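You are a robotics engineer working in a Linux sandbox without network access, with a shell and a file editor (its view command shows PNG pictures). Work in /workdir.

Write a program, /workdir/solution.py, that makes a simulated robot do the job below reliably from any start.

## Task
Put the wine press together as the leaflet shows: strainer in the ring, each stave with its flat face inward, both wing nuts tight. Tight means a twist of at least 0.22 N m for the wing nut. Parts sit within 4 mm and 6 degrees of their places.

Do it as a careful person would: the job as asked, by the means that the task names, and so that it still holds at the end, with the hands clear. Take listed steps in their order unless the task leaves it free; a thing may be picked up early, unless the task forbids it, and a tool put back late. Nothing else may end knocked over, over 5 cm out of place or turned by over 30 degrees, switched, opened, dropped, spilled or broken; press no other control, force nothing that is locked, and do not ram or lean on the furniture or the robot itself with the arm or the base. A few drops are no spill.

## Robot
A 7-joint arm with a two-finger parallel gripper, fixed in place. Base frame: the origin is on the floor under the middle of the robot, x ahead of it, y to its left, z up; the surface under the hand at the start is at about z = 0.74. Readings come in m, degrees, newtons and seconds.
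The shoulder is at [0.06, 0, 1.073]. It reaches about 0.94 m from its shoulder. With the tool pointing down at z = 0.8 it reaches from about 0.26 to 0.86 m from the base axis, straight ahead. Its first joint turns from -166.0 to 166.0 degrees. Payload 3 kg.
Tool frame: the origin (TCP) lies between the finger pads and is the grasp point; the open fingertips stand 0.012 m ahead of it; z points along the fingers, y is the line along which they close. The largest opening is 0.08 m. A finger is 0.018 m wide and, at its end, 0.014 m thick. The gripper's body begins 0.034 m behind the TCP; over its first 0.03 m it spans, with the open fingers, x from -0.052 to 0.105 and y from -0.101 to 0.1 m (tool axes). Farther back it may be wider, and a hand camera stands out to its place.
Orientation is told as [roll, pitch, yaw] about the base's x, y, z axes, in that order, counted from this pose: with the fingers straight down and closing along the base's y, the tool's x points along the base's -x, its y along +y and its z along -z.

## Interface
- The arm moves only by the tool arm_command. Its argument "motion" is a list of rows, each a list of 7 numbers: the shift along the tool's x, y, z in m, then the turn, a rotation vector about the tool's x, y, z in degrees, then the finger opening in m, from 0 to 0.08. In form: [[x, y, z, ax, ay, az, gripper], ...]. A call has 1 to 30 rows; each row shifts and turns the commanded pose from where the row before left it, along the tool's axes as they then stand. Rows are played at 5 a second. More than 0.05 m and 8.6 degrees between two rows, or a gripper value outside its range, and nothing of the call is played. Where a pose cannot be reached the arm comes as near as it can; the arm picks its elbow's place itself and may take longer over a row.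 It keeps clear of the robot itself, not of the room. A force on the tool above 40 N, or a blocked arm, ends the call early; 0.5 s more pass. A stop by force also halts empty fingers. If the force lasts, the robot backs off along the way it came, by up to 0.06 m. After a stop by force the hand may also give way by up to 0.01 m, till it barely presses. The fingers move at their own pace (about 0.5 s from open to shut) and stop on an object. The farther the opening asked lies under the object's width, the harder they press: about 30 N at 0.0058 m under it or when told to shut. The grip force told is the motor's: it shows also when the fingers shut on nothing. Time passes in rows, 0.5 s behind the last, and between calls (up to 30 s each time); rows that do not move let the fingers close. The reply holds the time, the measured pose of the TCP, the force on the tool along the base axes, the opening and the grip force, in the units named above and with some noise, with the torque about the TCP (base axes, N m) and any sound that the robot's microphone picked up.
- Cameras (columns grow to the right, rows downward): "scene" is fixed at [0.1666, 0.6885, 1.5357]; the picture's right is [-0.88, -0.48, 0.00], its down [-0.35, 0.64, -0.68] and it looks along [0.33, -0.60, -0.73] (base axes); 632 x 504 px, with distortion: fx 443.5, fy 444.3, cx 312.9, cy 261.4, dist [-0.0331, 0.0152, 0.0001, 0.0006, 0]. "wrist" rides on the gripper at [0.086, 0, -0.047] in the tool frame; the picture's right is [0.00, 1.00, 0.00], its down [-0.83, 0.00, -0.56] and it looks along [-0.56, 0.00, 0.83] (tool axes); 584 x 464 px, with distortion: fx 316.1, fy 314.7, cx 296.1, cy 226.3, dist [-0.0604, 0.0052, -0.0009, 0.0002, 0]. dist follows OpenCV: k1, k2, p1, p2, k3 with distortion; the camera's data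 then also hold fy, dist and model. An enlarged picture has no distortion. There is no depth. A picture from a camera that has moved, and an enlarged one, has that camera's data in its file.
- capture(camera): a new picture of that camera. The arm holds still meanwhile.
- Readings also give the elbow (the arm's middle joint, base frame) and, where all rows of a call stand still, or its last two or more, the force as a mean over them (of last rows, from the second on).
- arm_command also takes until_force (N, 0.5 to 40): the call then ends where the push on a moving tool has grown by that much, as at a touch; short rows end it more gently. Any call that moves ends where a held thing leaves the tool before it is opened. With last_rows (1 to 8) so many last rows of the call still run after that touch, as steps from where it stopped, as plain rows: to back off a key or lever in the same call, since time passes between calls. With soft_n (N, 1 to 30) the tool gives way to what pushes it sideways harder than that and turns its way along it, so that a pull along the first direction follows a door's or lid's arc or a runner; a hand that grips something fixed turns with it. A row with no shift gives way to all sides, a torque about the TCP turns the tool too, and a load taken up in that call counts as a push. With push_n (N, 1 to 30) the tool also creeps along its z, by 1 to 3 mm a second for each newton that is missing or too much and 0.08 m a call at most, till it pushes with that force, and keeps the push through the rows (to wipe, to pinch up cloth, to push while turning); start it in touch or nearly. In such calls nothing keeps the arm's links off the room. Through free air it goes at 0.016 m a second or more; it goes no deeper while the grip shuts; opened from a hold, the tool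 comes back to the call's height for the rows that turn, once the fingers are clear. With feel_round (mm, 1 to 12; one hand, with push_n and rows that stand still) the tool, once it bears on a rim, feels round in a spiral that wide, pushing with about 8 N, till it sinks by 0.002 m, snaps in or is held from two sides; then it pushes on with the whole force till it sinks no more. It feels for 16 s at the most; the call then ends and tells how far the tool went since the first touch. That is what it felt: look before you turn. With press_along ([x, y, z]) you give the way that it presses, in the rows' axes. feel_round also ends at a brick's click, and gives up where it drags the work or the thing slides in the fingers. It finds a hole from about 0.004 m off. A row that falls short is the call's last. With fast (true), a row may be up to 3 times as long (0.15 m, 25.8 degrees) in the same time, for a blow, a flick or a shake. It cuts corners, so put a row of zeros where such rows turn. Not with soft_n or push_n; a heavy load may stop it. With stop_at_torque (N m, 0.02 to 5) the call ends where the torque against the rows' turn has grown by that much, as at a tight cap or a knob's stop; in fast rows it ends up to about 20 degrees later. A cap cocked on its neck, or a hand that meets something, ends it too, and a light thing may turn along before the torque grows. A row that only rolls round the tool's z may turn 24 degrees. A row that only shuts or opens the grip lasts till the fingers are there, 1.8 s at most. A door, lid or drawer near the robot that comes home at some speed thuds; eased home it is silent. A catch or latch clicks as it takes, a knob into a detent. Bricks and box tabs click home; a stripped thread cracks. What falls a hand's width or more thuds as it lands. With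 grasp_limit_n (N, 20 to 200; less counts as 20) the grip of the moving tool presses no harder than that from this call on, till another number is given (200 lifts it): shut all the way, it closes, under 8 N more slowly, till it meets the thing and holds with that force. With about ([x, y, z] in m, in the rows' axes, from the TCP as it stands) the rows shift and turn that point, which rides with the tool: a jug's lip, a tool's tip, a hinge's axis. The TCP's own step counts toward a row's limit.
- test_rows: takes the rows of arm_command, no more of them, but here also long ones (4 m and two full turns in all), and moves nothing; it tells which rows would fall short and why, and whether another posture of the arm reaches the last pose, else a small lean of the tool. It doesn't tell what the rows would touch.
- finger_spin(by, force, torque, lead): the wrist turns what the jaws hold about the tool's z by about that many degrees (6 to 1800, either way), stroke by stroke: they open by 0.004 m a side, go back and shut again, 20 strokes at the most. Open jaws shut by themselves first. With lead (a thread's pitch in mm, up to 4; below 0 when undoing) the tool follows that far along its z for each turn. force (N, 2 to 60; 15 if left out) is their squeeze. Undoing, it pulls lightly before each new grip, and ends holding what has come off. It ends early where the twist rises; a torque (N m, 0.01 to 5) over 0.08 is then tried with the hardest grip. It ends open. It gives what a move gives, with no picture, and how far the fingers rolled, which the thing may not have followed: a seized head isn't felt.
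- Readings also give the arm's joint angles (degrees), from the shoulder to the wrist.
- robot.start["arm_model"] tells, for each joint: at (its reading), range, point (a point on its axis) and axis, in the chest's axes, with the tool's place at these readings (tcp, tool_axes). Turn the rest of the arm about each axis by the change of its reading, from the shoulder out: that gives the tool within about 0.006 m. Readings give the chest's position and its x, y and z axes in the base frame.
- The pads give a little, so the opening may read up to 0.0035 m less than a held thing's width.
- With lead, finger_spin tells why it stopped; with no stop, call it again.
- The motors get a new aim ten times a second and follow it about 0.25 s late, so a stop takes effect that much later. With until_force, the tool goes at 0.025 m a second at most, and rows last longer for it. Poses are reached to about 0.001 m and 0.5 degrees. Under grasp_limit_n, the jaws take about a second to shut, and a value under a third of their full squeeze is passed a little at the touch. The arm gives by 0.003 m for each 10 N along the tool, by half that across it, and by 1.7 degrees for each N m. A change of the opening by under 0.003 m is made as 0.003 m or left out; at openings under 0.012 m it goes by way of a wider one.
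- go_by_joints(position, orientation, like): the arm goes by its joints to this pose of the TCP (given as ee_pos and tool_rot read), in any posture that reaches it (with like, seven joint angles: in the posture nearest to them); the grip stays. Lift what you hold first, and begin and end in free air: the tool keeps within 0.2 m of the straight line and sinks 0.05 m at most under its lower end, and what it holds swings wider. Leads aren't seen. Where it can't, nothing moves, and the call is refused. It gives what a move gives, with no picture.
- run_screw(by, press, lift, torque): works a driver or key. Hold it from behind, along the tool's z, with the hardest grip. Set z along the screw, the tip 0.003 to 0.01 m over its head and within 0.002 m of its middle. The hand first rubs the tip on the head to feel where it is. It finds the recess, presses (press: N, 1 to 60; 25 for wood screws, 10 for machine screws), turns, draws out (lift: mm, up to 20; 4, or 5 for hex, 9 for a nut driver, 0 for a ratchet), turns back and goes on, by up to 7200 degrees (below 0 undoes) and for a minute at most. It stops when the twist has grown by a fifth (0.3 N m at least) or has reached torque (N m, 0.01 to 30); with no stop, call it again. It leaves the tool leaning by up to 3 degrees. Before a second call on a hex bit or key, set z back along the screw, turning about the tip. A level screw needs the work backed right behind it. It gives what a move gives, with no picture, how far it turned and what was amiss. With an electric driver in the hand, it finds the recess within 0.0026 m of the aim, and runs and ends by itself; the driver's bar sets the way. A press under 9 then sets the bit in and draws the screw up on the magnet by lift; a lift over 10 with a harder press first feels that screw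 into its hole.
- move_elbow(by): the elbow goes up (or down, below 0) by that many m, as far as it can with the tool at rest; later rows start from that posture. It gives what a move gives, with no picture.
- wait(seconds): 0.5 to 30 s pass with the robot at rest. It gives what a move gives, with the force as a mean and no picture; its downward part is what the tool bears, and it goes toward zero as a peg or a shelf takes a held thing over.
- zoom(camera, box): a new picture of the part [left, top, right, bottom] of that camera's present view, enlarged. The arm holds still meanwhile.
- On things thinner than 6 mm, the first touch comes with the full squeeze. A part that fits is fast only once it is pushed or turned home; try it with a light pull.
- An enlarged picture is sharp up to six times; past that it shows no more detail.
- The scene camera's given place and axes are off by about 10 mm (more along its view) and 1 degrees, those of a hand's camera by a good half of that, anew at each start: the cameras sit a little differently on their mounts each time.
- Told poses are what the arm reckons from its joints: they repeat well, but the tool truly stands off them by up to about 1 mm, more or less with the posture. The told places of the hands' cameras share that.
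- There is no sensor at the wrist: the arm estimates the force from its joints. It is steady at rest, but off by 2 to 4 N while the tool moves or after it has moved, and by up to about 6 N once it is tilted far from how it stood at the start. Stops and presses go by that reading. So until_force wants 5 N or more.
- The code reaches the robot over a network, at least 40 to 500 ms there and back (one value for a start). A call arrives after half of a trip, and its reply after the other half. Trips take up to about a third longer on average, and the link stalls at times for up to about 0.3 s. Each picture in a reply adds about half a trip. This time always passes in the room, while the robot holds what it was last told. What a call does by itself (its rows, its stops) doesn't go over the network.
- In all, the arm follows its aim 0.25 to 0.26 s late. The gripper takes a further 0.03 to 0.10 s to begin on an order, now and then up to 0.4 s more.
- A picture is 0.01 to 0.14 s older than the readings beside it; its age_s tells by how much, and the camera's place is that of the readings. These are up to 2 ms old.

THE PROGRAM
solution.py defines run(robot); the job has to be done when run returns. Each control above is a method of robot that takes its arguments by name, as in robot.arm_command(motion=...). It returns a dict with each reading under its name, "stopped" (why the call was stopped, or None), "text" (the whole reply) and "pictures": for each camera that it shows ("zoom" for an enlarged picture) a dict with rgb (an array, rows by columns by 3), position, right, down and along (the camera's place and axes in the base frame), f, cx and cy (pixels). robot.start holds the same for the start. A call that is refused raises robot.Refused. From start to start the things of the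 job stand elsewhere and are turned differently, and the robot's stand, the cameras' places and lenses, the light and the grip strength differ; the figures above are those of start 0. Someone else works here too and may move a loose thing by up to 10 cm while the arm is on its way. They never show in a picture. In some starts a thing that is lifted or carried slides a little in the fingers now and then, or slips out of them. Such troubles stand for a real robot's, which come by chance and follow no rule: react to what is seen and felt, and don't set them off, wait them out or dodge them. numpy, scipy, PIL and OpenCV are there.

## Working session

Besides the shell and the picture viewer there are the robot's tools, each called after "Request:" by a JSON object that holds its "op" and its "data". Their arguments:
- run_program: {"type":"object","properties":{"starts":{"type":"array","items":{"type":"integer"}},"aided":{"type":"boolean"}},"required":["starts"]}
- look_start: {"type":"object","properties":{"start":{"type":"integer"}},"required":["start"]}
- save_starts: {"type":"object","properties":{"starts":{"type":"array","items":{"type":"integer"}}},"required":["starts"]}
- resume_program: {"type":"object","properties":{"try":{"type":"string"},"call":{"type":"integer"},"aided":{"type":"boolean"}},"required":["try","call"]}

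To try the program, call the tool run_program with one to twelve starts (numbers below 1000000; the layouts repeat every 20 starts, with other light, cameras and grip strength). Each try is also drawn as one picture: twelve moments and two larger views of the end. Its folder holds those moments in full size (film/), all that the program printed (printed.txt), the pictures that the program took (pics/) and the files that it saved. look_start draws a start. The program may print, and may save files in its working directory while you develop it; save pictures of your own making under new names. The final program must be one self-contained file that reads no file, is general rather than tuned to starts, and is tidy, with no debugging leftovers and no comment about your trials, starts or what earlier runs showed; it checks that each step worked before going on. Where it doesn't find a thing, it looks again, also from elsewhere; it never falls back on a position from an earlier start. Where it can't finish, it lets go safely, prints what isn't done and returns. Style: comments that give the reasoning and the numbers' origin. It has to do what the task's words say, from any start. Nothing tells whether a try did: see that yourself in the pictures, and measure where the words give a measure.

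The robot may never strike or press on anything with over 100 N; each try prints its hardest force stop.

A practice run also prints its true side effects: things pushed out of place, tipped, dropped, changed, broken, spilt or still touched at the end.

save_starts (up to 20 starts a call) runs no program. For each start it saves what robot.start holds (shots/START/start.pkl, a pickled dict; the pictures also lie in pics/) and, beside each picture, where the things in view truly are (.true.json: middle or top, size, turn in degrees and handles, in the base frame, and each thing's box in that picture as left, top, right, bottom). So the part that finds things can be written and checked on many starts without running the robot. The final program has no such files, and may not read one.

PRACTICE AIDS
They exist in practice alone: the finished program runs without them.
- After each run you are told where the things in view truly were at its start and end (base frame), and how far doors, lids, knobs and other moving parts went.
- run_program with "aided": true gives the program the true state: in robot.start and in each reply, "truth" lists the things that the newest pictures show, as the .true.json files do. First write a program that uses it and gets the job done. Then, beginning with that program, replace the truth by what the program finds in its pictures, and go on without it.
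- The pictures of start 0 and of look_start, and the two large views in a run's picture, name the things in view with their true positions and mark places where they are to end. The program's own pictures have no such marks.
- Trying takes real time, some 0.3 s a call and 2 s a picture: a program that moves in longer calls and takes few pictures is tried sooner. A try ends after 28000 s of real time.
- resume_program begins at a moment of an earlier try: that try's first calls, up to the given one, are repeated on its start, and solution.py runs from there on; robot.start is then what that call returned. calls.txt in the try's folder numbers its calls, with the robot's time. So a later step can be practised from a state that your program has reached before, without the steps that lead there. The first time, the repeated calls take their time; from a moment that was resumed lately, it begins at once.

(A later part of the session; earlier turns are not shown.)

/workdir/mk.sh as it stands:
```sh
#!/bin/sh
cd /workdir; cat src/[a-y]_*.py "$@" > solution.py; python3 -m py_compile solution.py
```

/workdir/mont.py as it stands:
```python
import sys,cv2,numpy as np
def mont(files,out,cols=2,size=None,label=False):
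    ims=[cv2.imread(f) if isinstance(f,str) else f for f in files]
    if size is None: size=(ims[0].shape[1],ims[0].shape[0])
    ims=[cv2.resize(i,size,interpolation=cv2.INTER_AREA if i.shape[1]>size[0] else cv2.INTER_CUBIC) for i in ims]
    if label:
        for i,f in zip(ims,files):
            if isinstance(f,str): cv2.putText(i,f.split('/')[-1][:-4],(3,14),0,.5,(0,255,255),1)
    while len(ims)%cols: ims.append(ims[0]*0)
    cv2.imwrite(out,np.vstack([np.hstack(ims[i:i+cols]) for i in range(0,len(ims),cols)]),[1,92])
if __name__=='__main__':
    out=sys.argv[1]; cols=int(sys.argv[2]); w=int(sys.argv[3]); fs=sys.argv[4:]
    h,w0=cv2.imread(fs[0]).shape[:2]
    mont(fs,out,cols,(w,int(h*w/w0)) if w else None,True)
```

```bash
cd /workdir; cat src/b_vision.py src/h_job.py
```

```text
# --------------------------------------------------------------------------- vision

class Picture:
    """A picture with its camera's pose.  correction is what the calibration found wrong
    with the told pose, as a step in the camera's own axes."""

    def __init__(self, data, correction=(0,) * 6):
        u, _, v = np.linalg.svd(np.column_stack([data["right"], data["down"], data["along"]]))
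        self.told = shift(*data["position"])
        self.told[:3, :3] = u @ v
        self.focal = np.array([data["f"], data.get("fy", data["f"])])
        self.centre = np.array([data["cx"], data["cy"]])
        self.dist = data.get("dist")
        self.size = np.array(data["rgb"].shape[1::-1])
        # Logarithms make steps of colour independent of the exposure; 16 keeps the grain
        # of dark places down.
        self.log = np.log(cv2.GaussianBlur(data["rgb"].astype(np.float32), (0, 0), 0.7) + 16)
        self.screen = []   # the hand, where it stands before the lens
        self.correct(correction)

    def correct(self, correction):
        self.pose = self.told @ step(correction)
        self.eye = at(self.pose)

    def project(self, points):
        X = (np.asarray(points) - self.eye) @ self.pose[:3, :3]
        x = X[..., :2] / np.maximum(X[..., 2:], 1e-3)
        if self.dist is not None:
            k1, k2, p1, p2, _ = self.dist
            u, v = x[..., :1], x[..., 1:]
            r = np.minimum(u * u + v * v, 2.0)   # the polynomial is void outside the picture
            x = x * (1 + k1 * r + k2 * r * r) + np.concatenate(
                [2 * p1 * u * v + p2 * (r + 2 * u * u), p1 * (r + 2 * v * v) + 2 * p2 * u * v], -1).clip(-0.01, 0.01)
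        return x * self.focal + self.centre

    def inside(self, pixels, margin=2):
        return np.all((pixels > margin) & (pixels < self.size - 1 - margin), axis=-1)

    def sample(self, pixels):
        grid = np.clip(pixels, -10, 5000).astype(np.float32)
        return cv2.remap(self.log, grid[..., 0], grid[..., 1], cv2.INTER_LINEAR, borderMode=cv2.BORDER_REPLICATE)

    def pixel_size(self, point):
        return norm(point - self.eye) / self.focal[0]


def chroma(log):
    """Red over green and green over blue."""
    return np.stack([log[..., 0] - log[..., 1], log[..., 1] - log[..., 2]], -1)


def material(name, tint):
    """How much a chroma, counted from the table's, is that of a material (0 to 1).  The red
    paint lies near (0.7, -0.1), oak and the rack near (0.1, 0.25), and the grey of steel and
    card near (-0.17, -0.05)."""
    red, yellow = tint[..., 0], tint[..., 1]
    if name == "red":
        return np.clip((red - yellow - 0.15) / 0.2, 0, 1)
    if name == "wood":
        return np.clip((yellow - 0.1) / 0.12, 0, 1) * np.clip((0.5 - red) / 0.15, 0, 1)
    return np.clip((-red - 0.04) / 0.07, 0, 1) * np.clip((0.16 - yellow) / 0.08, 0, 1)


def flat_view(picture, centre, reach, cell):
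    """The colours on a level square round centre, where it is seen, and the cells' places."""
    span = np.arange(-int(reach / cell), int(reach / cell) + 1) * cell
    points = np.stack([*np.meshgrid(span, span), np.zeros((len(span),) * 2)], -1) + centre
    pixels = picture.project(points)
    seen = picture.inside(pixels)
    if picture.screen:
        seen[seen] = ~hidden(points[seen], picture.eye, picture.screen)
    return picture.sample(pixels), seen, points


class Stencil:
    """What a thing looks like from above: its material inside its section at some height, and
    none in a band round that.  period is the turn after which the section repeats, and within
    the body blind it may look like anything."""

    def __init__(self, body, height, colour, period, blind=(), cell=0.003):
        self.height, self.colour = height, colour
        size = max(norm(apply(pose @ inv(shape.pose), shape.surface(0.01))[:, :2]).max() for shape, pose in body)
        self.cell = min(cell, size / 16)
        self.reach = size + 5 * self.cell
        self.yaws = np.arange(0, period, np.degrees(2.5 * self.cell / size)) if period else [0.0]
        span = np.arange(-int(self.reach / self.cell), int(self.reach / self.cell) + 1) * self.cell
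        grid = np.stack([*np.meshgrid(span, span), np.full((len(span),) * 2, height)], -1)
        self.kernels = []
        for yaw in self.yaws:
            turned = apply(turn(z=-yaw), grid)
            d = np.where(distance(turned, blind) < 0, np.inf, distance(turned, body)) / self.cell
            inner, band = d < 0, (d > 2) & (d < 5)
            self.kernels.append((inner / inner.sum() - band / band.sum()).astype(np.float32))

    def matches(self, picture, table_chroma, centre, radius, count=3):
        """The best (score, pose) within radius of a point of the table; 1 is a perfect score."""
        colours, seen, points = flat_view(picture, centre + UP * self.height, radius + self.reach, self.cell)
        # What is out of sight speaks neither for nor against a match.
        found = np.where(seen, material(self.colour, chroma(colours) - table_chroma), 0.3).astype(np.float32)
        scores = np.array([cv2.filter2D(found, -1, kernel) for kernel in self.kernels])
        best, which = scores.max(0), scores.argmax(0)
        best[norm(points[..., :2] - centre[:2]) > radius] = -1
        out = []
        for _ in range(count):
            index = np.unravel_index(best.argmax(), best.shape)
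            out.append((float(best[index]), level([*points[index][:2], centre[2]], self.yaws[which[index]])))
            best[norm(points - points[index]) < 0.7 * self.reach] = -1
        return out


FAINTEST_EDGE = 0.04   # change of log colour per pixel; the grain of the wood stays under it
FEWEST_POINTS = 12     # of an outline; fewer would fit anywhere


def contrast(change):
    """The size of a step of log colour.  Shadows change all channels alike, so chroma counts extra."""
    return np.hypot(norm(change), 2 * norm(chroma(change)))


class Edges:
    """The edges of a body that a picture should show: points, and their normals in the picture."""

    def __init__(self, picture, body, others=()):
        self.picture = picture
        spacing = 7 * picture.pixel_size(at(body[0][1]))
        rows = []
        for shape, pose in body:
            if shape.edges:
                local = shape.outline(apply(inv(pose), picture.eye), spacing)
                rows.append(np.c_[apply(pose, local[:, :3]), local[:, 3:] @ pose[:3, :3].T])
        points, tangents = np.hsplit(np.vstack(rows), 2)
        pixels = picture.project(points)
        along = picture.project(points + 1e-4 * tangents) - pixels
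        # An edge that points at the camera shows too little of itself.
        keep = picture.inside(pixels, 4) & (norm(along) > 0.25e-4 / picture.pixel_size(points))
        keep[keep] = ~hidden(points[keep], picture.eye, [*body, *others, *picture.screen])
        self.points, self.pixels = points[keep], pixels[keep]
        self.along = along[keep] / norm(along[keep])[:, None]
        self.normals = self.along[:, ::-1] * [1, -1]

    def strengths(self, reach):
        """Offsets along the normals, in half pixels, and the step of colour at each."""
        offsets = np.arange(-2 * int(reach) - 3, 2 * int(reach) + 4) / 2
        across = self.pixels[:, None] + offsets[:, None] * self.normals[:, None]
        colours = sum(self.picture.sample(across + k * self.along[:, None]) for k in (-2, 0, 2)) / 3
        return offsets[1:-1], contrast(colours[:, 2:] - colours[:, :-2])

    def nearest(self, reach):
        """The offset of the clearest step near each point, and whether there is one."""
        offsets, g = self.strengths(reach)
        peak = (g[:, 1:-1] >= g[:, :-2]) & (g[:, 1:-1] >= g[:, 2:])
        i = np.argmax(np.sqrt(g[:, 1:-1]) * peak * np.exp(-0.5 * (offsets[1:-1] / reach) ** 2), 1) + 1
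        k = np.arange(len(g))
        before, top, after = g[k, i - 1], g[k, i], g[k, i + 1]
        fine = np.clip((before - after) / (before - 2 * top + after - 1e-9), -1, 1) / 4
        return offsets[i] + fine, peak[k, i - 1] & (top > FAINTEST_EDGE)

    def borne_out(self):
        """For each point, whether the picture shows a step within 0.35 mm or a pixel of it."""
        limit = max(1.0, 0.00035 / self.picture.pixel_size(self.points[0]))
        offsets, found = self.nearest(2.5 * limit)
        return found & (np.abs(offsets) < limit)

    def slopes(self, frame, spread):
        """How far the points move along their normals for a hundredth of each spread, per spread."""
        columns = []
        for d in np.diag(spread)[spread > 0]:
            there = self.picture.project(apply(frame @ step(d / 100) @ inv(frame), self.points))
            columns.append(100 * ((there - self.pixels) * self.normals).sum(1))
        return np.column_stack(columns)


def best_guess(views, frame, spread, width):
    """Try a cloud of motions, narrowed round the best again and again, and return the one that
    lays most points of the views' edges on steps of colour."""
    slopes = np.vstack([edges.slopes(frame, spread) for edges in views])
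    reach = min(60.0, 2 * width * np.percentile(norm(slopes), 90) + 3)
    offsets, g = zip(*(edges.strengths(reach) for edges in views))
    offsets, g = offsets[0], np.vstack(g)
    g = (g / (g + 2 * FAINTEST_EDGE)).astype(np.float32)
    random = np.random.default_rng(0)
    dof, rows = slopes.shape[1], np.arange(len(g))
    parents = np.zeros((1, dof))
    while True:
        blur = 0.2 * width * np.median(norm(slopes))
        cloud = parents[random.integers(len(parents), size=1200)] + width * random.normal(size=(1200, dof))
        cloud = np.vstack([parents, cloud])
        wide = cv2.dilate(g, np.ones((1, 2 * int(blur) + 1)))
        wide = cv2.GaussianBlur(wide, (0, 1), max(blur, 0.5), sigmaY=0.01)
        index = np.clip(np.rint(2 * (cloud @ slopes.T - offsets[0])), 0, len(offsets) - 1).astype(int)
        score = wide[rows, index].mean(1) - 0.002 * (cloud ** 2).sum(1)
        parents = cloud[np.argsort(-score)[:20]]
        if blur < 0.4:
            return parents[0]
        width *= 0.4


def fit(pictures, body, frame, spread, others=()):
    """The motion that lays a body's edges on the pictures, and the agreement then: the share of
    its visible edges that they show.

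    spread says how far the body may be off: a shift and a turn in the axes of frame, with
    zeros for what is known."""
    spread = np.array(spread, float)
    total = np.zeros(np.count_nonzero(spread))

    def motion():
        d = np.zeros(6)
        d[spread > 0] = total * spread[spread > 0]
        return frame @ step(d) @ inv(frame)

    def views():
        seen = [Edges(picture, moved(body, motion()), others) for picture in pictures]
        return [edges for edges in seen if len(edges.points) >= FEWEST_POINTS]

    for width in (1.0, 0.3):
        if seen := views():
            total = total + best_guess(seen, frame, spread, width)
    for reach in (3.0, 2.0, 1.5):
        if not (seen := views()):
            return np.eye(4), 0.0
        offsets, found = np.hstack([edges.nearest(reach) for edges in seen])
        slopes = np.vstack([edges.slopes(frame, spread) for edges in seen])[found > 0]
        offsets, change = offsets[found > 0], np.zeros(len(total))
        for _ in range(5):   # least squares that gives little weight to far points
            weighted = slopes.T / (1 + (3 * (offsets - slopes @ change) / reach) ** 2)
            change = np.linalg.solve(weighted @ slopes + 2 * np.eye(len(total)), weighted @ offsets - 2 * total)
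        total = total + change
    borne = [edges.borne_out() for edges in views()]
    return motion(), float(np.concatenate(borne).mean()) if borne else 0.0


def solve_camera(pictures, shapes, poses, height):
    """The camera's correction and the pose of a level thing, from pictures of it in which it seemed
    to have the given poses.  height is what is told of the table."""
    marks = []
    for picture, pose in zip(pictures, poses):
        edges = Edges(picture, place(shapes, pose))
        offsets, found = edges.nearest(2)
        pixels = edges.pixels + offsets[:, None] * edges.normals
        marks.append((apply(inv(pose), edges.points[found]), pixels[found], edges.normals[found]))
    guess = level([*at(poses[0])[:2], height], yaw_of(poses[0]))
    # Likely sizes: the mount's error as the robot's data give it, the thing's pose, and what
    # the arm's own reckoning is off by in each view.
    scale = np.r_[0.005, 0.005, 0.01, [0.7] * 3, 0.01, 0.01, 0.002, 0, 0, 5, [0.0004] * 3 * len(pictures)]

    def misses(x, weigh):
        values, out = x * scale, [x]
        for picture, (points, pixels, normals), wander in zip(pictures, marks, values[12:].reshape(-1, 3)):
            picture.correct(values[:6])
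            there = picture.project(apply(guess @ step(values[6:12]), points) + wander)
            out.append(weigh(((there - pixels) * normals).sum(1)))
        return np.concatenate(out)

    # Plain squares lead near from afar; after that, stray points are given less weight.
    near = least_squares(misses, np.zeros(len(scale)), args=[np.asarray]).x
    best = least_squares(misses, near, args=[np.arctan]).x * scale
    return best[:6], guess @ step(best[6:12]), np.abs(best[12:]).max()


# -------------------------------------------------------------------------- the job

# The task allows 4 mm and 6 degrees; a margin is kept for the error of measuring.
GAP_ALLOWED, ANGLE_ALLOWED = 0.003, 5.5
FARTHEST_STUD = 0.71   # from the shoulder; up to there the hand can lean every way to pass the handle


class Job(NutFitter):

    def __init__(self, arm):
        super().__init__(arm)
        ring, pan = self.ring, self.pan
        self.seats = {
            ring: Seat(pan, turns(shift(z=PAN_FLOOR), 30), PAN_RIM - PAN_FLOOR, (0.0, 0.005)),
            self.strainer: Seat(ring, turns(STANDING, 30), RING_HEIGHT),
            self.hoop: Seat(ring, turns(shift(z=SLOT_FLOOR + HOOP_STEP), 30), STAVE_LENGTH - HOOP_STEP, (0.01, 0.0115)),
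            self.crossbar: Seat(pan, turns(shift(z=POST_SHOULDER - BAR_BOTTOM), 180), STUD_TOP - POST_SHOULDER,
                                vantage=(0.05, 0.04, -0.04))}
        self.slots = [Seat(ring, [slot], RING_HEIGHT - SLOT_FLOOR, (0.0, 0.004, 0.008, 0.0115)) for slot in SLOTS]

    def get_bearings(self):
        if not self.calibrated:
            self.survey()
            self.calibrate()
        self.survey()   # once more, now that the camera can be trusted
        self.find(self.ring)
        self.find(self.pan)
        for stud, x in zip(self.studs, (POST_X, -POST_X)):
            stud.pose, stud.carrier = self.pan.pose @ shift(x, 0, STUD_TOP), self.pan
        self.find(self.crossbar)
        self.count_staves()

    def draw_nearer(self):
        """Draw the empty pan in by its rim if a stud is too far out for its nut to be turned.  That is done
        once, by less than the 5 cm that would count as out of place, and not over any other part."""
        pan = self.pan
        excess = max(norm((at(stud.pose) - SHOULDER)[:2]) for stud in self.studs) - FARTHEST_STUD
        shadow = pan.cloud() * [1, 1, 0] + UP * (self.table + 0.003)
        ways = [(min(excess, most), heading(bearing(SHOULDER - at(pan.pose)) + side))
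                for most in (0.04, 0.025) for side in (0, 15, -15, 30, -30)]
        ways = [(by, way) for by, way in ways if self.room(shadow + by * way, *self.family(pan)) > 0.006]
        if excess < 0.01 or pan.attempts or not ways:
            return
        by, way = ways[0]
        tips = [hand_down(at(pan.pose) + (PAN_FLOOR + 0.004) * UP + 0.05 * way, yaw, pitch) @ shift(z=-FINGERTIP)
                for yaw in range(0, 360, 15) for pitch in (0, 10, -10, 20, -20)]
        # The fingertips meet the rim 25 mm on, where the hand still has to be clear of the posts.
        _, self.arm.opening, ((start,), _) = self.choose((0, 0.0, [[tip], [shift(*0.025 * way + 0.015 * UP) @ tip]])
                                                         for tip in tips)
        self.travel(self.aloft(start))
        self.arm.rest()
        if not self.review() or self.descend(start) or not self.arm.feel(shift(*0.03 * way) @ start):
            raise Trouble("the pan is no longer where it was")
        pan.attempts, touch = 1, self.arm.aim
        self.arm.play(line(touch, shift(*(by + 0.004) * way) @ touch, 0.004))   # the arm gives by 4 mm or more
        self.put(pan, shift(*(at(self.arm.pose) - at(touch)) * [1, 1, 0]) @ pan.pose)
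        self.arm.go(shift(*-0.015 * way) @ self.arm.aim)
        self.find(pan)

    def inspect(self, part, seat):
        """Measure a part that was let go in its seat."""
        seated = min(map(seat.placed, seat.poses), key=lambda pose: norm(as_step(inv(pose) @ part.pose)[3:]))
        self.arm.go(raised(self.arm.aim, self.arm.aim[2, 3] + 0.02))
        self.arm.rest()
        picture = self.picture_of(part, 0.012)
        share, pose = max((self.fitted(part, pose, [0.001, 0.001, 0.002, 1.5, 1.5, 1.5], picture)
                           for pose in (seated, shift(z=0.006) @ seated)), key=by_merit)
        # A stave shows 0.7 or more in its slot, but its neighbours' edges alone can lend it 0.55.
        if share < (0.65 if part.shapes is STAVE else SURE):
            part.lost = True
            raise Trouble(f"the {part.name} is not to be seen in its place")
        part.pose = pose

    def mount(self, part, seat):
        def is_seated():
            gap, angle = seat.miss(part)
            return norm(gap) < GAP_ALLOWED and angle < ANGLE_ALLOWED

        part.attempts += 1
        if part.pose is None or part.lost:
            self.find(part)
        if self.held or not is_seated():
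            self.install(part, seat)
            self.let_go()
            self.inspect(part, seat)
        for _ in range(4):
            (_, _, height), _ = seat.miss(part)
            if not is_seated() and 0.001 < height < seat.entry:
                # It hangs on its way down, and is pressed where it stands highest.
                points = part.cloud()
                top = apply(part.pose, STAVE_LENGTH * UP) if part.shapes is STAVE else points[points[:, 2].argmax()]
                self.press(top, height + 0.004, 10)
                self.inspect(part, seat)
        if not is_seated():
            raise Trouble(f"the {part.name} does not sit in its place")
        part.carrier = seat.carrier

    def mount_stave(self, seat):
        """A fallen stave goes first, since it is in the way; if it cannot be got at, it waits until the rack
        is emptier.  Of those in the rack the far ones go first, while the near ones need not be reached over."""
        def rank(stave):
            return stave.attempts // 2, stave.carrier is not None, -norm(stave.centre() - SHOULDER)

        for stave in sorted((stave for stave in self.staves if stave.carrier is not self.ring), key=rank):
            with contextlib.suppress(Stuck):
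                if self.held in (None, stave):
                    return self.mount(stave, seat)
        raise Stuck("no stave can be brought to the slot")

    def steps(self):
        def mounting(part):
            return part.name, functools.partial(self.mount, part, self.seats[part])

        return [("finding the parts", self.get_bearings), ("drawing the pan into reach", self.draw_nearer),
                mounting(self.ring), mounting(self.strainer),
                *[(f"stave {i + 1}", functools.partial(self.mount_stave, slot)) for i, slot in enumerate(self.slots)],
                mounting(self.hoop),
                *[("laying out a wing nut", functools.partial(self.lay_out, nut)) for nut in self.nuts],
                mounting(self.crossbar),
                *[(f"wing nut {i + 1}", functools.partial(self.fit_nut, stud)) for i, stud in enumerate(self.studs)]]

    def persist(self, name, action, tries=10):
        """Do a step, and again from what is then seen if it goes wrong; False if it never works."""
        for self.setbacks in range(tries):
            try:
                if self.setbacks:
                    self.recover()
                if self.held and self.setbacks % 2 == 0:   # a fresh grip may do better
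                    self.set_down(self.held)
                action()
                return True
            except (Trouble, self.arm.robot.Refused, ValueError) as trouble:   # the last from an empty picture
                print(f"{name}: {trouble}")
        return False

    def withdraw(self):
        """Set down what is still held, and take the hand up and back, clear of everything."""
        self.recover()
        if self.held:
            self.set_down(self.held)
        self.travel(drawn_in(raised(self.arm.aim, self.ceiling() + 0.15), 0.4))

    def release(self):
        """The last resort: lower the held part until something bears it, and open the fingers."""
        self.descend(raised(self.arm.aim, self.table + self.hang(self.arm.aim) - 0.002))
        self.let_go()


def run(robot):
    job = Job(Arm(robot))
    undone = list(itertools.dropwhile(lambda step: job.persist(*step), job.steps()))
    if not job.persist("clearing the hand", job.withdraw, 2) and job.held:
        job.persist("letting go", job.release, 2)
    print("Not done: " + ", ".join(name for name, _ in undone) if undone else "The wine press is assembled.")
```

```bash
cd /workdir; cat src/c_arm.py; cat dev/dbg.py dev/e5.py dev/e11.py dev/t60.py dev/restore.py dev/mkstate.py dev/ed.py
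```

```text
# ------------------------------------------------------------------------------ arm

class Trouble(Exception):
    """A step did not work out."""


class Stuck(Trouble):
    """There is no way to do a step as things lie."""


ROW_SHIFT, ROW_TURN = 0.045, 8.0   # a little under what a row may do
# A stop at 40 N acts 0.3 s late, and the arm gives by 0.3 mm a newton.  So at 0.04 m a second even
# something unforeseen is met with 80 N at the most.
ROW_SINK = 0.008
SHOULDER = np.array([0.06, 0.0, 1.073])
WRIST, WRIST_OFFSET = 0.207, 0.088   # of the last joint: behind the TCP, and off the forearm's end
UPPER_ARM, FOREARM = 0.3266, 0.3928   # from joint to joint
FOREARM_KINK = 12.1   # between that line and the axis about which the forearm rolls
STRETCH = 0.215, 0.714   # from the shoulder to the forearm's end, with the elbow folded and straight
# With z along that axis and y along the wrist's hinge, round which the forearm reaches on its left.
FOREARM_SHAPES = [Tube(0, 0.053, -0.055, 0.13, pose=SIDEWAYS),
                  Prism([(0, -0.13), (0, -0.045), (-0.24, 0.055), (-0.3, 0.055), (-0.3, -0.06)], -0.05, 0.05,
                        pose=turn(y=-90))]
LANDING = 0.003   # the arm ignores the last millimetre of an aim, unless a longer row leads there


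def between(A, B, share):
    T = A @ turn(*(share * as_step(inv(A) @ B)[3:]))
    T[:3, 3] = at(A) + share * (at(B) - at(A))
    return T


def line(A, B, pace=ROW_SHIFT):
    """Poses from A to B, one for each row."""
    d = as_step(inv(A) @ B)
    n = int(np.ceil(max(norm(d[:3]) / pace, norm(d[3:]) / ROW_TURN, 1)))
    return [between(A, B, (i + 1) / n) for i in range(n)]


def polar(T):
    """Bearing, radius and height of a tool pose from the shoulder, then its yaw and its lean as
    counted from that bearing.  The last joint allows yaws from -119 to 209 degrees."""
    d, ahead, back = at(T) - SHOULDER, -T[:3, 0], -T[:3, 2]
    way = bearing(d)
    yaw = bearing(ahead - (back + UP) * ahead[2] / max(1 + back[2], 1e-9))   # with the lean taken out
    lean = np.degrees(np.arccos(np.clip(back[2], -1, 1))) * heading(bearing(back) + 90 - way)
    return np.array([way, np.hypot(d[0], d[1]), d[2], wrap(yaw - way - 45) + 45, lean[0], lean[1]])


def from_polar(p):
    return level(SHOULDER, p[0]) @ shift(p[1], 0, p[2]) @ turn(p[4], p[5]) @ turn(z=p[3]) @ turn(y=180)


def arc(A, B):
    """Poses from A to B round the robot's base, which is the way the joints like to go."""
    a, b = polar(A), polar(B)
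    for n in itertools.count(1):
        poses = [from_polar(a + (b - a) * i / n) for i in range(n + 1)]
        if all(len(line(*pair)) == 1 for pair in zip(poses, poses[1:])):
            return poses[1:]


def posture(tool):
    """With the whole arm in one plane: its stretch, the bend of the wrist and the turn of the last joint."""
    x, y, z = (at(tool) - SHOULDER) @ tool[:3, :3]
    end = np.array([z - WRIST, np.hypot(x, y) - WRIST_OFFSET])
    length = norm(end)
    cosine = (length ** 2 + FOREARM ** 2 - UPPER_ARM ** 2) / (2 * length * FOREARM)
    bend = bearing(end) - np.degrees(np.arccos(np.clip(cosine, -1, 1))) - FOREARM_KINK
    return length, bend, wrap(bearing([-x, y]) + 45) - 45


def forearm(tool):
    """The forearm as a body, in that same posture."""
    outward = bearing((at(tool) - SHOULDER) @ tool[:3, :3])
    return place(FOREARM_SHAPES, tool @ turn(z=outward) @ shift(-WRIST_OFFSET, 0, -WRIST) @ turn(y=posture(tool)[1]))


def strain(tool):
    """A cost for leaning and for coming near the ends of the arm's range; beyond them it is infinite.
    The wrist bends back to -33 degrees, but the elbow swings out before that."""
    (length, bend, spin), (*_, yaw, lean_x, lean_y) = posture(tool), polar(tool)
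    slack = min((length - STRETCH[0]) / 0.06, (STRETCH[1] - length) / 0.03, (bend + 18) / 25,
                (165 - abs(yaw - 45)) / 25, (170 - abs(spin + 45)) / 25)
    return 10 * max(0, 1 - slack) ** 2 + 0.1 * np.hypot(lean_x, lean_y) if slack > 0 else np.inf


def turning(A, B):
    """About how many degrees the tool turns on the way from A to B."""
    return norm((polar(A) - polar(B))[3:])


def raised(tool, height):
    """The pose at another height, drawn toward the shoulder where the arm would not reach it."""
    tool = shift(z=height - tool[2, 3]) @ tool
    while posture(tool)[0] > STRETCH[1]:
        tool = shift(*-0.002 * heading(polar(tool)[0])) @ tool
    return tool


def drawn_in(tool, radius):
    """The pose with the same turn and height, no farther out than a radius."""
    way, out, *_ = polar(tool)
    return shift(*min(0, radius - out) * heading(way)) @ tool


class Arm:
    """Moves the tool by poses of the base frame, and takes wrist pictures."""

    def __init__(self, robot):
        self.robot = robot
        self.bias = np.zeros(3)          # from the told tool to the frame of the wrist pictures
        self.correction = np.zeros(6)
        self.opening = 0.08
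        self.note(robot.start)
        self.aim = self.pose             # the commanded pose, which the rows count from
        self.mount = inv(self.pose) @ Picture(robot.start["pictures"]["wrist"]).told
        self.lens = Picture(robot.start["pictures"]["wrist"])

    def note(self, reply):
        self.reply = reply
        self.pose = shift(*(np.array(reply["ee_pos"]) + self.bias))
        self.pose[:3, :3] = Rotation.from_euler("xyz", reply["tool_rot"], degrees=True).as_matrix()
        self.pose = self.pose @ turn(y=180)
        self.width = reply["gripper_width"]
        self.force = np.array(reply["contact_force"])

    def rows(self, poses):
        return [[*map(float, as_step(inv(A) @ B)), float(self.opening)] for A, B in zip([self.aim, *poses], poses)]

    def play(self, poses, **options):
        """Go through the poses; False if the call was stopped on the way."""
        for first in range(0, len(poses), 30):
            part = poses[first:first + 30]
            self.note(self.robot.arm_command(motion=self.rows(part), **options))
            # The arm gives by up to 0.4 mm a newton; what is more than that was out of reach.
            miss = as_step(inv(part[-1]) @ self.pose)
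            if self.reply["stopped"] or norm(miss[:3]) > 0.008 + 0.0004 * norm(self.force) or norm(miss[3:]) > 3:
                self.aim = self.pose
                return False
            self.aim = part[-1]
        return True

    def reaches(self, poses):
        few = poses[::-1][::1 + len(poses) // 30][::-1]
        try:
            return "would fall short" not in self.robot.test_rows(motion=self.rows(few))
        except self.robot.Refused:
            return False

    def follow(self, poses, must=True):
        """Go through free air.  False if that is out of reach, unless it must not be."""
        poses = [self.aim, *poses]
        last = norm(at(poses[-1]) - at(poses[-2]))
        if last > 2 * LANDING:
            poses.insert(-1, between(poses[-2], poses[-1], 1 - LANDING / last))
        arrived = self.play(poses[1:])
        if not arrived and (must or self.reply["stopped"]):
            raise Trouble(f"the arm did not get to its aim ({self.reply['stopped'] or 'out of reach'})")
        # Rounding in the rows adds up, and a load makes the arm sag; half of what is seen
        # of both is taken into the aim, the other half being noise.
        self.aim = between(self.aim, self.pose, 0.5)
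        return arrived

    def go(self, *poses, pace=ROW_SHIFT):
        self.follow([p for A, B in zip([self.aim, *poses], poses) for p in line(A, B, pace)])

    def feel(self, pose, force=6.0):
        """Go slowly toward a pose; True if the tool met something on the way.  The force reading
        wanders by a few newtons, so a touch counts only if it comes again at once."""
        while True:
            start = at(self.aim)
            way = line(self.aim, pose, LANDING if norm(at(pose) - start) < 0.03 else 0.005)
            if self.play(way, until_force=force):
                return False
            if norm(at(pose) - start) - norm(at(pose) - at(self.pose)) < 0.0012:
                return True

    def grip(self, opening, limit=200):
        self.opening = opening
        self.play([self.aim], grasp_limit_n=limit)
        # A thing that shifts between the closing fingers ends the call early.
        any(self.play([self.aim, self.aim]) for _ in range(3))

    def rest(self):
        """Let the arm settle: a picture may be older than the readings by a seventh of a second."""
        self.play([self.aim, self.aim])

    def is_twisted(self):
        """The arm picks its elbow's place itself, and in time it wanders to the side, toward the
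        things on the table and the ends of the joints."""
        joints, wrist = self.reply["joint angles"], apply(self.pose, [0, 0, -WRIST]) - SHOULDER
        sideways = (np.array(self.reply["elbow"]) - SHOULDER) @ heading(bearing(wrist) + 90)
        return abs(sideways) > 0.1 or max(abs(joints[0] - bearing(wrist)), abs(joints[2])) > 45

    def untwist(self, goal):
        """Go to a pose by the joints, with the elbow up.  The tool may sink by 0.05 m on the way."""
        way, _, _, yaw, *_ = polar(goal)
        orientation = Rotation.from_matrix((goal @ turn(y=180))[:3, :3]).as_euler("xyz", degrees=True)
        self.note(self.robot.go_by_joints(position=(at(goal) - self.bias).tolist(), orientation=orientation.tolist(),
                                          like=[float(way), 0, 0, 110, 0, 70, float(-yaw)]))
        self.aim = self.pose

    def match_frames(self, pictures):
        """The told places of tool and camera differ by the mount, which turns with the tool, and
        by a millimetre or so that does not.  Pictures at several turns tell the two apart."""
        turns = np.vstack([np.c_[np.eye(3), picture.tool[:3, :3]] for picture in pictures])
        gaps = np.concatenate([at(picture.told) - at(picture.tool) for picture in pictures])
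        bias, self.mount[:3, 3] = np.split(np.linalg.lstsq(turns, gaps)[0], 2)
        self.bias = self.bias + bias
        self.pose, self.aim = shift(*bias) @ self.pose, shift(*bias) @ self.aim

    def view(self, target, yaw, pitch, height, sight=(0, 0, 1)):
        """The tool pose at some height that has a point on a line of sight, given in the camera's axes."""
        eye = hand_down([0, 0, height], yaw, pitch) @ self.mount
        ray = eye[:3, :3] @ sight
        seen = at(eye) + ray * (target[2] - eye[2, 3]) / min(ray[2], -0.1)
        return hand_down(target - seen + UP * height, yaw, pitch)

    def picture(self, points=None):
        """A wrist picture, enlarged so that it just shows the points."""
        if points is None:
            data = self.robot.capture(camera="wrist")["pictures"]["wrist"]
        else:
            self.lens.told = self.pose @ self.mount
            self.lens.correct(self.correction)
            pixels, size = self.lens.project(points).clip(0, self.lens.size), self.lens.size
            # Past six times an enlargement shows no more detail.
            half = size / 2 * np.clip((np.ptp(pixels, axis=0) / size).max(), 1 / 6, 0.98)
            middle = np.clip((pixels.min(0) + pixels.max(0)) / 2, half, size - half)
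            data = self.robot.zoom(camera="wrist", box=[int(v) for v in (*(middle - half), *(middle + half))])
            data = data["pictures"]["zoom"]
        picture = Picture(data, self.correction)
        picture.tool = self.pose
        picture.screen = place(hand_shapes(self.width)[:4], self.pose)
        return picture


# ---- development only
import pickle, time, traceback
np.set_printoptions(precision=4,suppress=True,linewidth=200)
SHOTS=[]; LOG=open('log.txt','w'); CUR={}
def log(*t):
    a=CUR.get('arm'); print(f"{a.reply['time']:6.1f}" if a else '',*t,file=LOG,flush=True)
def rgb(pic): return np.clip(np.exp(pic.log)-16,0,255).astype(np.uint8)[:,:,::-1].copy()
def draw(pic,body,others=(),im=None,col=None):
    im=rgb(pic) if im is None else im
    if not body: return im
    e=Edges(pic,body,others)
    if len(e.points)==0: return im
    limit=max(1.0,0.00035/pic.pixel_size(e.points[0]));o,f=e.nearest(2.5*limit)
    for u,ok in zip(e.pixels,f&(abs(o)<limit)): cv2.circle(im,tuple((u*16).astype(int)),18,col or ((0,255,0) if ok else (255,0,255)),-1,cv2.LINE_AA,4)
    return im
def snap(name,pic,body=(),others=()):
    n=f'{len(SHOTS):03d}_{name.replace(" ","")}'; cv2.imwrite(n+'.jpg',draw(pic,body,others),[1,85]);SHOTS.append(name); return n
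def state(a):
    l=a.reply; return f"p {at(a.pose)} pol {polar(a.pose)[3:].round(0)} F {l['contact_force']} T {l['ft_torque']} w {l['gripper_width']} {(l['stopped'] or '')[:50]}"
def say(a,*t): log(*t,'|',state(a))
def P(T): return f'[{at(T).round(4)} yaw {yaw_of(T):.1f} lean {lean_of(T):.1f}]'
def D(A,B):
    d=as_step(inv(A)@B); return f'{((at(B)-at(A))*1e3).round(1)}{d[3:].round(1)}'
def wrapm(cls,name,after):
    f=getattr(cls,name)
    def g(self,*a,**k):
        t=time.time()
        try: r=f(self,*a,**k)
        except Trouble as e: log('!!',name,e); raise
        after(self,r,time.time()-t,*a,**k); return r
    setattr(cls,name,g)
_init=Arm.__init__
def _i(self,robot): _init(self,robot); CUR['arm']=self
Arm.__init__=_i
_pic=Arm.picture
def _p(self,points=None):
    p=_pic(self,points); CUR['n']=CUR.get('n',0)+1; p.n=CUR['n']; return p
Arm.picture=_p
FITS=[]
def _fit(self,r,dt,part,pose,spread,picture,*more,frame=None):
    others=bodies(self.known(*self.family(part)))+(moved(bodies(self.family(part)[1:]),r[1]@inv(part.pose)) if part.pose is not None else [])
    if len(more)==3 and r[0]<.5: return
    n=snap(part.name,picture,place(part.shapes,r[1]),others) if not more or r[0]>.55 else ''
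    FITS.append((picture.n,part.name,r[1],r[0],self.arm.correction,self.arm.pose,self.arm.width,part is self.held,[(o.name,o.pose) for o in self.known(part)]))
    log('  fit',n,'pic',picture.n,'HELD' if part is self.held else '',round(r[0],2),D(pose,r[1]),P(r[1]))
wrapm(Bench,'fitted',_fit)
wrapm(Bench,'choose',lambda s,r,dt,*a,**k: log('  choose',f'{dt:.1f}s cost {r[0]:.0f} open {r[1]:.3f}',[polar(l[-1])[[1,3,4,5]].round(2).tolist() for l in r[2]]))
wrapm(Arm,'feel',lambda s,r,dt,pose,*a,**k: say(s,'  feel',r,'left',((at(pose)-at(s.pose))*1e3).round(1)))
wrapm(Arm,'grip',lambda s,r,dt,o,*a: say(s,'  grip',o,s.reply['finger_force']))
wrapm(Arm,'untwist',lambda s,r,dt,g: say(s,'  UNTWIST',D(g,s.pose),s.reply['joint angles']))
for _n in ('lay_out','scan','identify','set_down','crank','tighten','see_nut','thread_takes','recover','find','take','bring','set_in','let_go','calibrate','survey','count_staves','press','inspect','review'):
    for _c in (Bench,Handler,Retriever,NutFitter,Job):
        if _n in _c.__dict__: wrapm(_c,_n,lambda s,r,dt,*a,_n=_n,**k: log(_n,getattr(a[0],'name','') if a else '',f'{dt:.0f}s',r if _n in('identify','inspect','review','crank','tighten','see_nut','thread_takes') else ''))
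def dump(): pickle.dump(FITS,open('fits.pkl','wb'))
_play=Arm.play
def _pl(self,poses,**k):
    r=_play(self,poses,**k)
    if not r and not (k.get('until_force')==6): say(self,'  STOP',len(poses),k)
    if 'heard' in self.reply['text'] or 'sound' in self.reply['text']: log('  SOUND',[l for l in self.reply['text'].split('\n') if 'heard' in l or 'sound' in l])
    return r
Arm.play=_pl

_steps=Job.steps
def _s(self):
    def logged(name,action):
        def go():
            log('=====',name,self.setbacks)
            if self.setbacks>5 or self.arm.reply["time"]>3300: raise RuntimeError('dev abort')
            action()
        return name,go
    return [logged(*s) for s in _steps(self) if not any(s[0].startswith(k) for k in SKIP)]
Job.steps=_s
_run=run
SKIP=()
def run(robot):
    t=time.time()
    try: _run(robot)
    except Exception: print(traceback.format_exc()[-900:])
    dump(); print('real',round(time.time()-t))

def run(robot):
    j=restore(robot); out=[]
    nut=next(n for n in j.nuts if n.carrier is None); nut.lost=True
    c=np.array(WHERE); ball=np.vstack([np.eye(3),-np.eye(3)])*.04
    j.arm.opening=0.08
    for centre in (c*[1,1,0]+[.03,-.05,j.table],at(j.pan.pose)):
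        top=j.look_round(centre+.06*UP,np.vstack([centre+1.2*PATCH,centre+.7*PATCH+.19*UP]),j.table+.36)
        out.append([(p.n,p.tool) for p in top])
    out.append([(p.n,p.tool) for p in j.look_round(c,c+ball)])
    pickle.dump(out,open('views.pkl','wb'))
from lib import *
import time
exec(open('/workdir/dev/restore.py').read())
class FA:
    pose=np.eye(4)
def load(run,st):
    d=glob.glob(f'/workdir/runs/{run}*')[0]; st=pickle.load(open(f'/workdir/dev/state_{st}.pkl','rb'))
    j=fill(Job(FA()),st); files=sorted(glob.glob(d+'/pics/*zoom.png'),key=lambda f:int(f.split('/')[-1].split('_')[0]))[1:]
    out=[]
    for g in pickle.load(open(d+'/views.pkl','rb')):
        ps=[]
        for n,tool in g:
            p=loadpic(files[n-1],st['corr']); p.screen=place(hand_shapes(.08)[:4],tool); ps.append(p)
        out.append(ps)
    return j,out
if __name__=='__main__':
    j,groups=load('039','038_start43'); nut=j.nuts[0]; nut.lost=True
    for centre,ps in zip((np.array([.553,.17,j.table]),at(j.pan.pose)),groups):
        t=time.time()
        pts=np.vstack([centre+PATCH+UP*z for z in np.arange(.008,.21,.004)])
        gap=np.minimum(distance(pts,bodies(j.known(nut))),pts[:,2]-j.table); pts=pts[(gap>.003)&(gap<.02)]
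        print(len(pts),time.time()-t)
        s=j.steel_at(nut,ps,pts,.008); print(time.time()-t)
        for _ in range(4):
            i=s.argmax(); print(pts[i],s[i].round(3)); s[norm(pts-pts[i])<.03]=-1
    ims=[np.dstack([material('grey',chroma(p.log)-j.tint)*255]*3).astype(np.uint8) for g in groups for p in g]
    cv2.imwrite('/workdir/v/a.jpg',cv2.resize(np.vstack([np.hstack(ims[i:i+4]) for i in (0,4,8)]),None,fx=.7,fy=.7))
def fill(j,st):
    j.table,j.tint,j.spots,j.calibrated=st['table'],np.array(st['tint']),list(np.array(st['spots'])),True
    body=lambda b:[(Prism(c,z0,z1),np.array(T)) for c,z0,z1,T in b]
    j.top,j.fixtures=body(st['top']),body(st['fixtures'])
    pool=j.loose+j.staves+j.studs
    for n,T in st['poses']: next(p for p in pool if p.name==n and p.pose is None).pose=np.array(T)
    near=lambda a,b,r:norm((at(a.pose)-at(b.pose))[:2])<r
    for p,c in ((j.ring,j.pan),(j.strainer,j.ring),(j.hoop,j.ring),(j.crossbar,j.pan)):
        if near(p,c,.01): p.carrier=c
    for s in j.studs: s.carrier=j.pan
    for s in j.staves: s.carrier=j.ring if near(s,j.ring,.07) else j.rack
    for n in j.nuts:
        n.carrier=next((s for s in j.studs if norm(at(s.pose)-at(n.pose))<.015),None)
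    return j
def restore(robot):
    r=robot.capture(camera='wrist'); robot.start.update(pictures=r['pictures']) 
    a=Arm(robot); told=Picture(r['pictures']['wrist']).told
    a.mount=np.array(STATE['mount']); a.correction=np.array(STATE['corr'])
    a.bias=at(told@inv(a.mount))-at(a.pose); a.note(robot.start); a.aim=a.pose; a.opening=round(min(.08,max(a.width,0)),3)
    log('bias',a.bias)
    return fill(Job(a),STATE)
"""mkstate.py run time : state at the last fit before that robot time -> dev/state.py; prints the call to resume at"""
from lib import *
import re,base64
run,t=sys.argv[1],float(sys.argv[2])
R=Run(run)
pics=[int(m[2]) for l in open(R.dir+'/log.txt') if (m:=re.match(r'\s*([\d.]+)\s+fit \S* +pic (\d+)',l)) and float(m[1])<=t]
f=max((f for f in R.fits if f[0]==pics[-1]),key=lambda f:f[3])
ps=[loadpic(x,f[4]) for x in R.files]  if 0 else None
from t4 import screen
wr=[x for x in R.files if x.endswith('_wrist.png')][4:8]
ps=[loadpic(x,f[4]) for x in wr]; [screen(p) for p in ps]
class FA: pass
j=Job(FA()); poses=[(f[1],f[2])]+f[8]
j.table=dict(poses)['pan'][2,3]
views=[(p,p.eye*[1,1,0]+[0,0,j.table]) for p in ps[:3]]
j.tint=np.median(np.vstack([(lambda c,s,_:chroma(c[s]))(*flat_view(p,s,.15,.01)) for p,s in views]),0)
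mid=bearing(ps[1].eye-SHOULDER)
j.map_table(views,mid); j.look_at=lambda *a:None; j.arm.picture=lambda:ps[3]; j.map_stands(ps[:3])
spots=[np.r_[(SHOULDER+r*heading(np.clip(mid+s,-150,150)))[:2],j.table] for s,r in ((-36,.54),(0,.54),(36,.54),(18,.62),(-18,.62))]
plain=lambda body:[(s.corners.tolist(),s.z0,s.z1,T.tolist()) for s,T in body]
mount=inv(f[5])@loadpic(R.files[f[0]-1],f[4]).told
st=dict(poses=[(n,T.tolist()) for n,T in poses],corr=list(map(float,f[4])),mount=mount.tolist(),table=float(j.table),tint=j.tint.tolist(),spots=np.array(spots).tolist(),top=plain(j.top),fixtures=plain(j.fixtures))
open('/workdir/dev/state.py','w').write('\nSTATE=%r\n'%st)
pickle.dump(st,open(f'/workdir/dev/state_{run}.pkl','wb'))
print([ (n,at(T).round(3).tolist()) for n,T in poses if n!='stave'])
print([l.strip() for l in open(R.dir+'/calls.txt') if abs(float(l.split()[1])-t)<3])
import os
os.chdir('/workdir')
def sub(f,a,b):
    s=open(f).read(); assert s.count(a)>=1,(f,a); open(f,'w').write(s.replace(a,b,1))
def span(f,a,b,new):
    s=open(f).read(); i=s.index(a); j=s.index(b,i) if b else len(s); open(f,'w').write(s[:i]+new+s[j:])
A,B,C,D,E_,S,F,G=['src/'+n for n in ('a_geometry.py','b_vision.py','c_arm.py','d_bench.py','e_handler.py','f_strays.py','g_nuts.py','h_job.py')]
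```

```bash
cd /workdir; ./mk.sh; cat dev/lib.py; grep -h "grip 0.0 " runs/038_start4[0-2]/log.txt | awk '{print $(NF)}' | sort | uniq -c | head -20; (cd dev; python3 mkstate.py 038_start43 1771)
```

```text
import glob,pickle,json,sys,os
sys.path.insert(0,'/workdir')
from mont import mont
for f in sorted(glob.glob('/workdir/src/[a-y]_*.py')): exec(compile(open(f).read(),f,'exec'))
np.set_printoptions(precision=4,suppress=True,linewidth=200)
def rgb(pic): return np.clip(np.exp(pic.log)-16,0,255).astype(np.uint8)[:,:,::-1].copy()
def draw(pic,body,others=(),im=None,col=None):
    im=rgb(pic) if im is None else im; e=Edges(pic,body,others)
    if len(e.points)==0: return im
    limit=max(1.0,0.00035/pic.pixel_size(e.points[0]));o,f=e.nearest(2.5*limit)
    for u,ok in zip(e.pixels,f&(abs(o)<limit)): cv2.circle(im,tuple((u*16).astype(int)),18,col or ((0,255,0) if ok else (255,0,255)),-1,cv2.LINE_AA,4)
    return im
def loadpic(path,corr=None):
    d=json.load(open(path[:-4]+'.json'));d['rgb']=cv2.imread(path)[:,:,::-1]; return Picture(d,corr)
SH={'pan':PAN,'ring':RING,'strainer':STRAINER,'rack':RACK,'hoop':HOOP,'crossbar':CROSSBAR,'wing nut':NUT,'stave':STAVE,'stud':STUD}
class Run:
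    def __init__(s,name):
        s.dir=glob.glob(f'/workdir/runs/{name}*')[0]; s.fits=pickle.load(open(s.dir+'/fits.pkl','rb'))
        s.files=[f for f in sorted(glob.glob(s.dir+'/pics/*.png'),key=lambda f:int(f.split('/')[-1].split('_')[0])) if '/000_' not in f and 'scene' not in f]
    def get(s,n,name=None):
        f=[f for f in s.fits if f[0]==n and name in(None,f[1])][-1]
        pic=loadpic(s.files[n-1],f[4]); pic.screen=place(hand_shapes(f[6])[:4],f[5]); pic.tool=f[5]
        return pic,f[2],[i for nm,T in f[8] for i in place(SH[nm],T)]
      1 0.0041
      2 0.0043
      4 0.0092
      2 0.0094
     10 0.0124
     10 0.0125
     11 0.0126
      1 0.0172
      3 0.0173
      1 0.0195
      1 0.0198
      1 0.02
      1 0.0201
      1 0.0202
      1 0.0205
      2 0.0208
      1 0.0209
      1 0.0211
      1 0.0216
      2 0.0234
[('wing nut', [0.523, 0.22, 0.75]), ('pan', [0.356, 0.377, 0.74]), ('rack', [0.642, 0.243, 0.74]), ('crossbar', [0.355, 0.376, 0.88]), ('hoop', [0.355, 0.376, 0.878]), ('ring', [0.355, 0.377, 0.785]), ('strainer', [0.356, 0.376, 0.784]), ('wing nut', [0.434, 0.309, 0.927]), ('stud', [0.434, 0.309, 0.936]), ('stud', [0.277, 0.445, 0.936])]
['976 1768.6 s arm_command', '977 1770.0 s arm_command', '978 1770.5 s zoom', '979 1773.5 s arm_command']
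```

```bash
cd /workdir; cat dev/sim.py; cat dev/p63.py | head -40; tail -30 runs/039*/log.txt
```

```text
from lib import *
import time
class FA(Arm):
    def __init__(s,pose,width):
        s.pose=s.aim=pose; s.width=width; s.opening=.03; s.asked=0
        s.mount=np.eye(4); s.mount[:3,:3]=np.array([[0,1,0],[-.83,0,-.56],[-.56,0,.83]]).T; s.mount[:3,3]=.086,0,-.047
    def reaches(s,p): s.asked+=1; return True
def state(run,n,name):
    """Job as it stood at a fit; returns job, part"""
    R=Run(run); f=[f for f in R.fits if f[0]==n and f[1]==name][-1]
    j=Job(FA(f[5],f[6])); pool=j.loose+j.staves+j.studs
    def give(nm,T):
        p=next(p for p in pool if p.name==nm and p.pose is None); p.pose=T; return p
    part=give(name,f[2])
    for nm,T in f[8]: give(nm,T)
    j.table=j.pan.pose[2,3]
    ps=[loadpic(x,np.zeros(6)) for x in R.files[:4]]
    from t4 import screen
    [screen(p) for p in ps]; views=[(p,p.eye*[1,1,0]+[0,0,.74]) for p in ps[:3]]
    j.tint=np.median(np.vstack([(lambda c,s,_:chroma(c[s]))(*flat_view(p,s,.15,.01)) for p,s in views]),0)
    j.map_table(views,bearing(ps[1].eye-SHOULDER)); j.look_at=lambda *a:None; j.arm.picture=lambda:ps[3]; j.map_stands(ps[:3]); del j.look_at,j.arm.picture
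    return j,part
class Done(Exception): pass
def plan(j,f,*a):
    ch=j.choose
    def c(o,*b):
        o=list(o); t=time.time()
        try: r=ch(o,*b)
        except Stuck: print('  stuck',len(o),round(time.time()-t,1)); raise Done
        print('  options',len(o),round(time.time()-t,1),'s cost',round(r[0]),'open',r[1],[polar(l[-1])[[1,3,4,5]].round(2).tolist() for l in r[2]]); j.last=r; raise Done
    j.choose=c
    try: f(*a)
    except Done: pass
    del j.choose
exec(open('/workdir/dev/ed.py').read())
sub(D,'if wander > 0.001:','if wander > 0.002:   # the arm\'s reckoning is good to about half of that')
span(E_,"# Across the wings' tips. On" if 0 else "# Across the wings' tips.  On a standing","LYING_NUT_GRIPS =",'''# Across the wings' tips.  On a standing nut the pads' ends pass the tips' middle by 9 mm, or by
# less where the hand has to stay clear of the crossbar's handle.
NUT_GRIPS = [(cost, 0.058, 2 * WING_REACH, hand_down([0, 0, WING_MIDDLE], yaw, pitch) @ shift(z=past - FINGERTIP))
             for cost, past in ((0, 0.009), (8, 0.0055), (14, 0.003), (23, 0.001), (33, 0.0))
             for yaw in (90, -90) for pitch in range(-60, 61, 10)]
''')
sub(F,'''    def lay_out(self, nut):''','''    def bring(self, seat):
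        way = super().bring(seat)
        if seat.carrier in self.studs and apply(self.grasp, WING_MIDDLE * UP)[2] > FINGERTIP + 0.001:
            raise Stuck("the wing nut has slid to the very ends of the pads")
        return way

    def lay_out(self, nut):''')
1770.5 bias [-0.0007  0.0004  0.0002]
1770.5   choose 0.9s cost 0 open 0.080 [[0.56, -0.05, 0.03, 34.0]]
1776.5   choose 0.5s cost 0 open 0.080 [[0.5, -88.03, 5.0, 0.17]]
1782.5   choose 0.5s cost 0 open 0.080 [[0.43, 59.41, 0.0, -0.0]]
1789.7   choose 0.5s cost 0 open 0.080 [[0.64, 167.8, -1.06, -4.89]]
1796.8   choose 0.5s cost 0 open 0.080 [[0.52, -0.06, 0.04, 34.0]]
1804.6   choose 0.5s cost 0 open 0.080 [[0.46, -89.23, 5.0, 0.07]]
1810.7   choose 0.4s cost 0 open 0.080 [[0.39, 60.99, 0.0, -0.0]]
1821.0   UNTWIST [-0.4  0.2 -0. ][ 0.2 -0.  -0.2] [59.8, -32.1, -21.3, 143.8, -12.2, 66.9, -50.6] | p [0.3727 0.2268 1.0994] pol [61. -0. -0.] F [0.3, -0.4, 1.0] T [-0.18, 0.06, 0.21] w 0.0801 
1823.5   choose 0.5s cost 0 open 0.080 [[0.59, 168.0, -1.04, -4.89]]
1830.4   choose 0.6s cost 0 open 0.080 [[0.56, -0.05, 0.03, 34.0]]
1845.4   UNTWIST [ 0.1 -0.2 -0.2][-0.1  0.2  0.1] [59.0, -0.7, -33.6, 114.9, -0.3, 65.9, 0.3] | p [0.5567 0.2363 1.1001] pol [-0.  0.  0.] F [1.4, -0.3, 0.1] T [-0.05, 0.11, -0.13] w 0.0801 
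1850.9   choose 0.4s cost 0 open 0.080 [[0.5, -87.11, 4.99, 0.25]]
1858.6   choose 0.6s cost 0 open 0.080 [[0.43, 58.24, 0.0, -0.0]]
1869.9   UNTWIST [-0.1 -0.3  0.4][ 0.1  0.1 -0.1] [17.0, -21.8, -4.6, 139.3, -2.1, 62.5, -56.8] | p [0.476  0.0894 1.0863] pol [58. -0. -0.] F [1.0, -0.8, 0.9] T [-0.02, 0.21, 0.14] w 0.0801 
1874.3   choose 0.5s cost 0 open 0.080 [[0.62, 167.64, -1.07, -4.88]]
```

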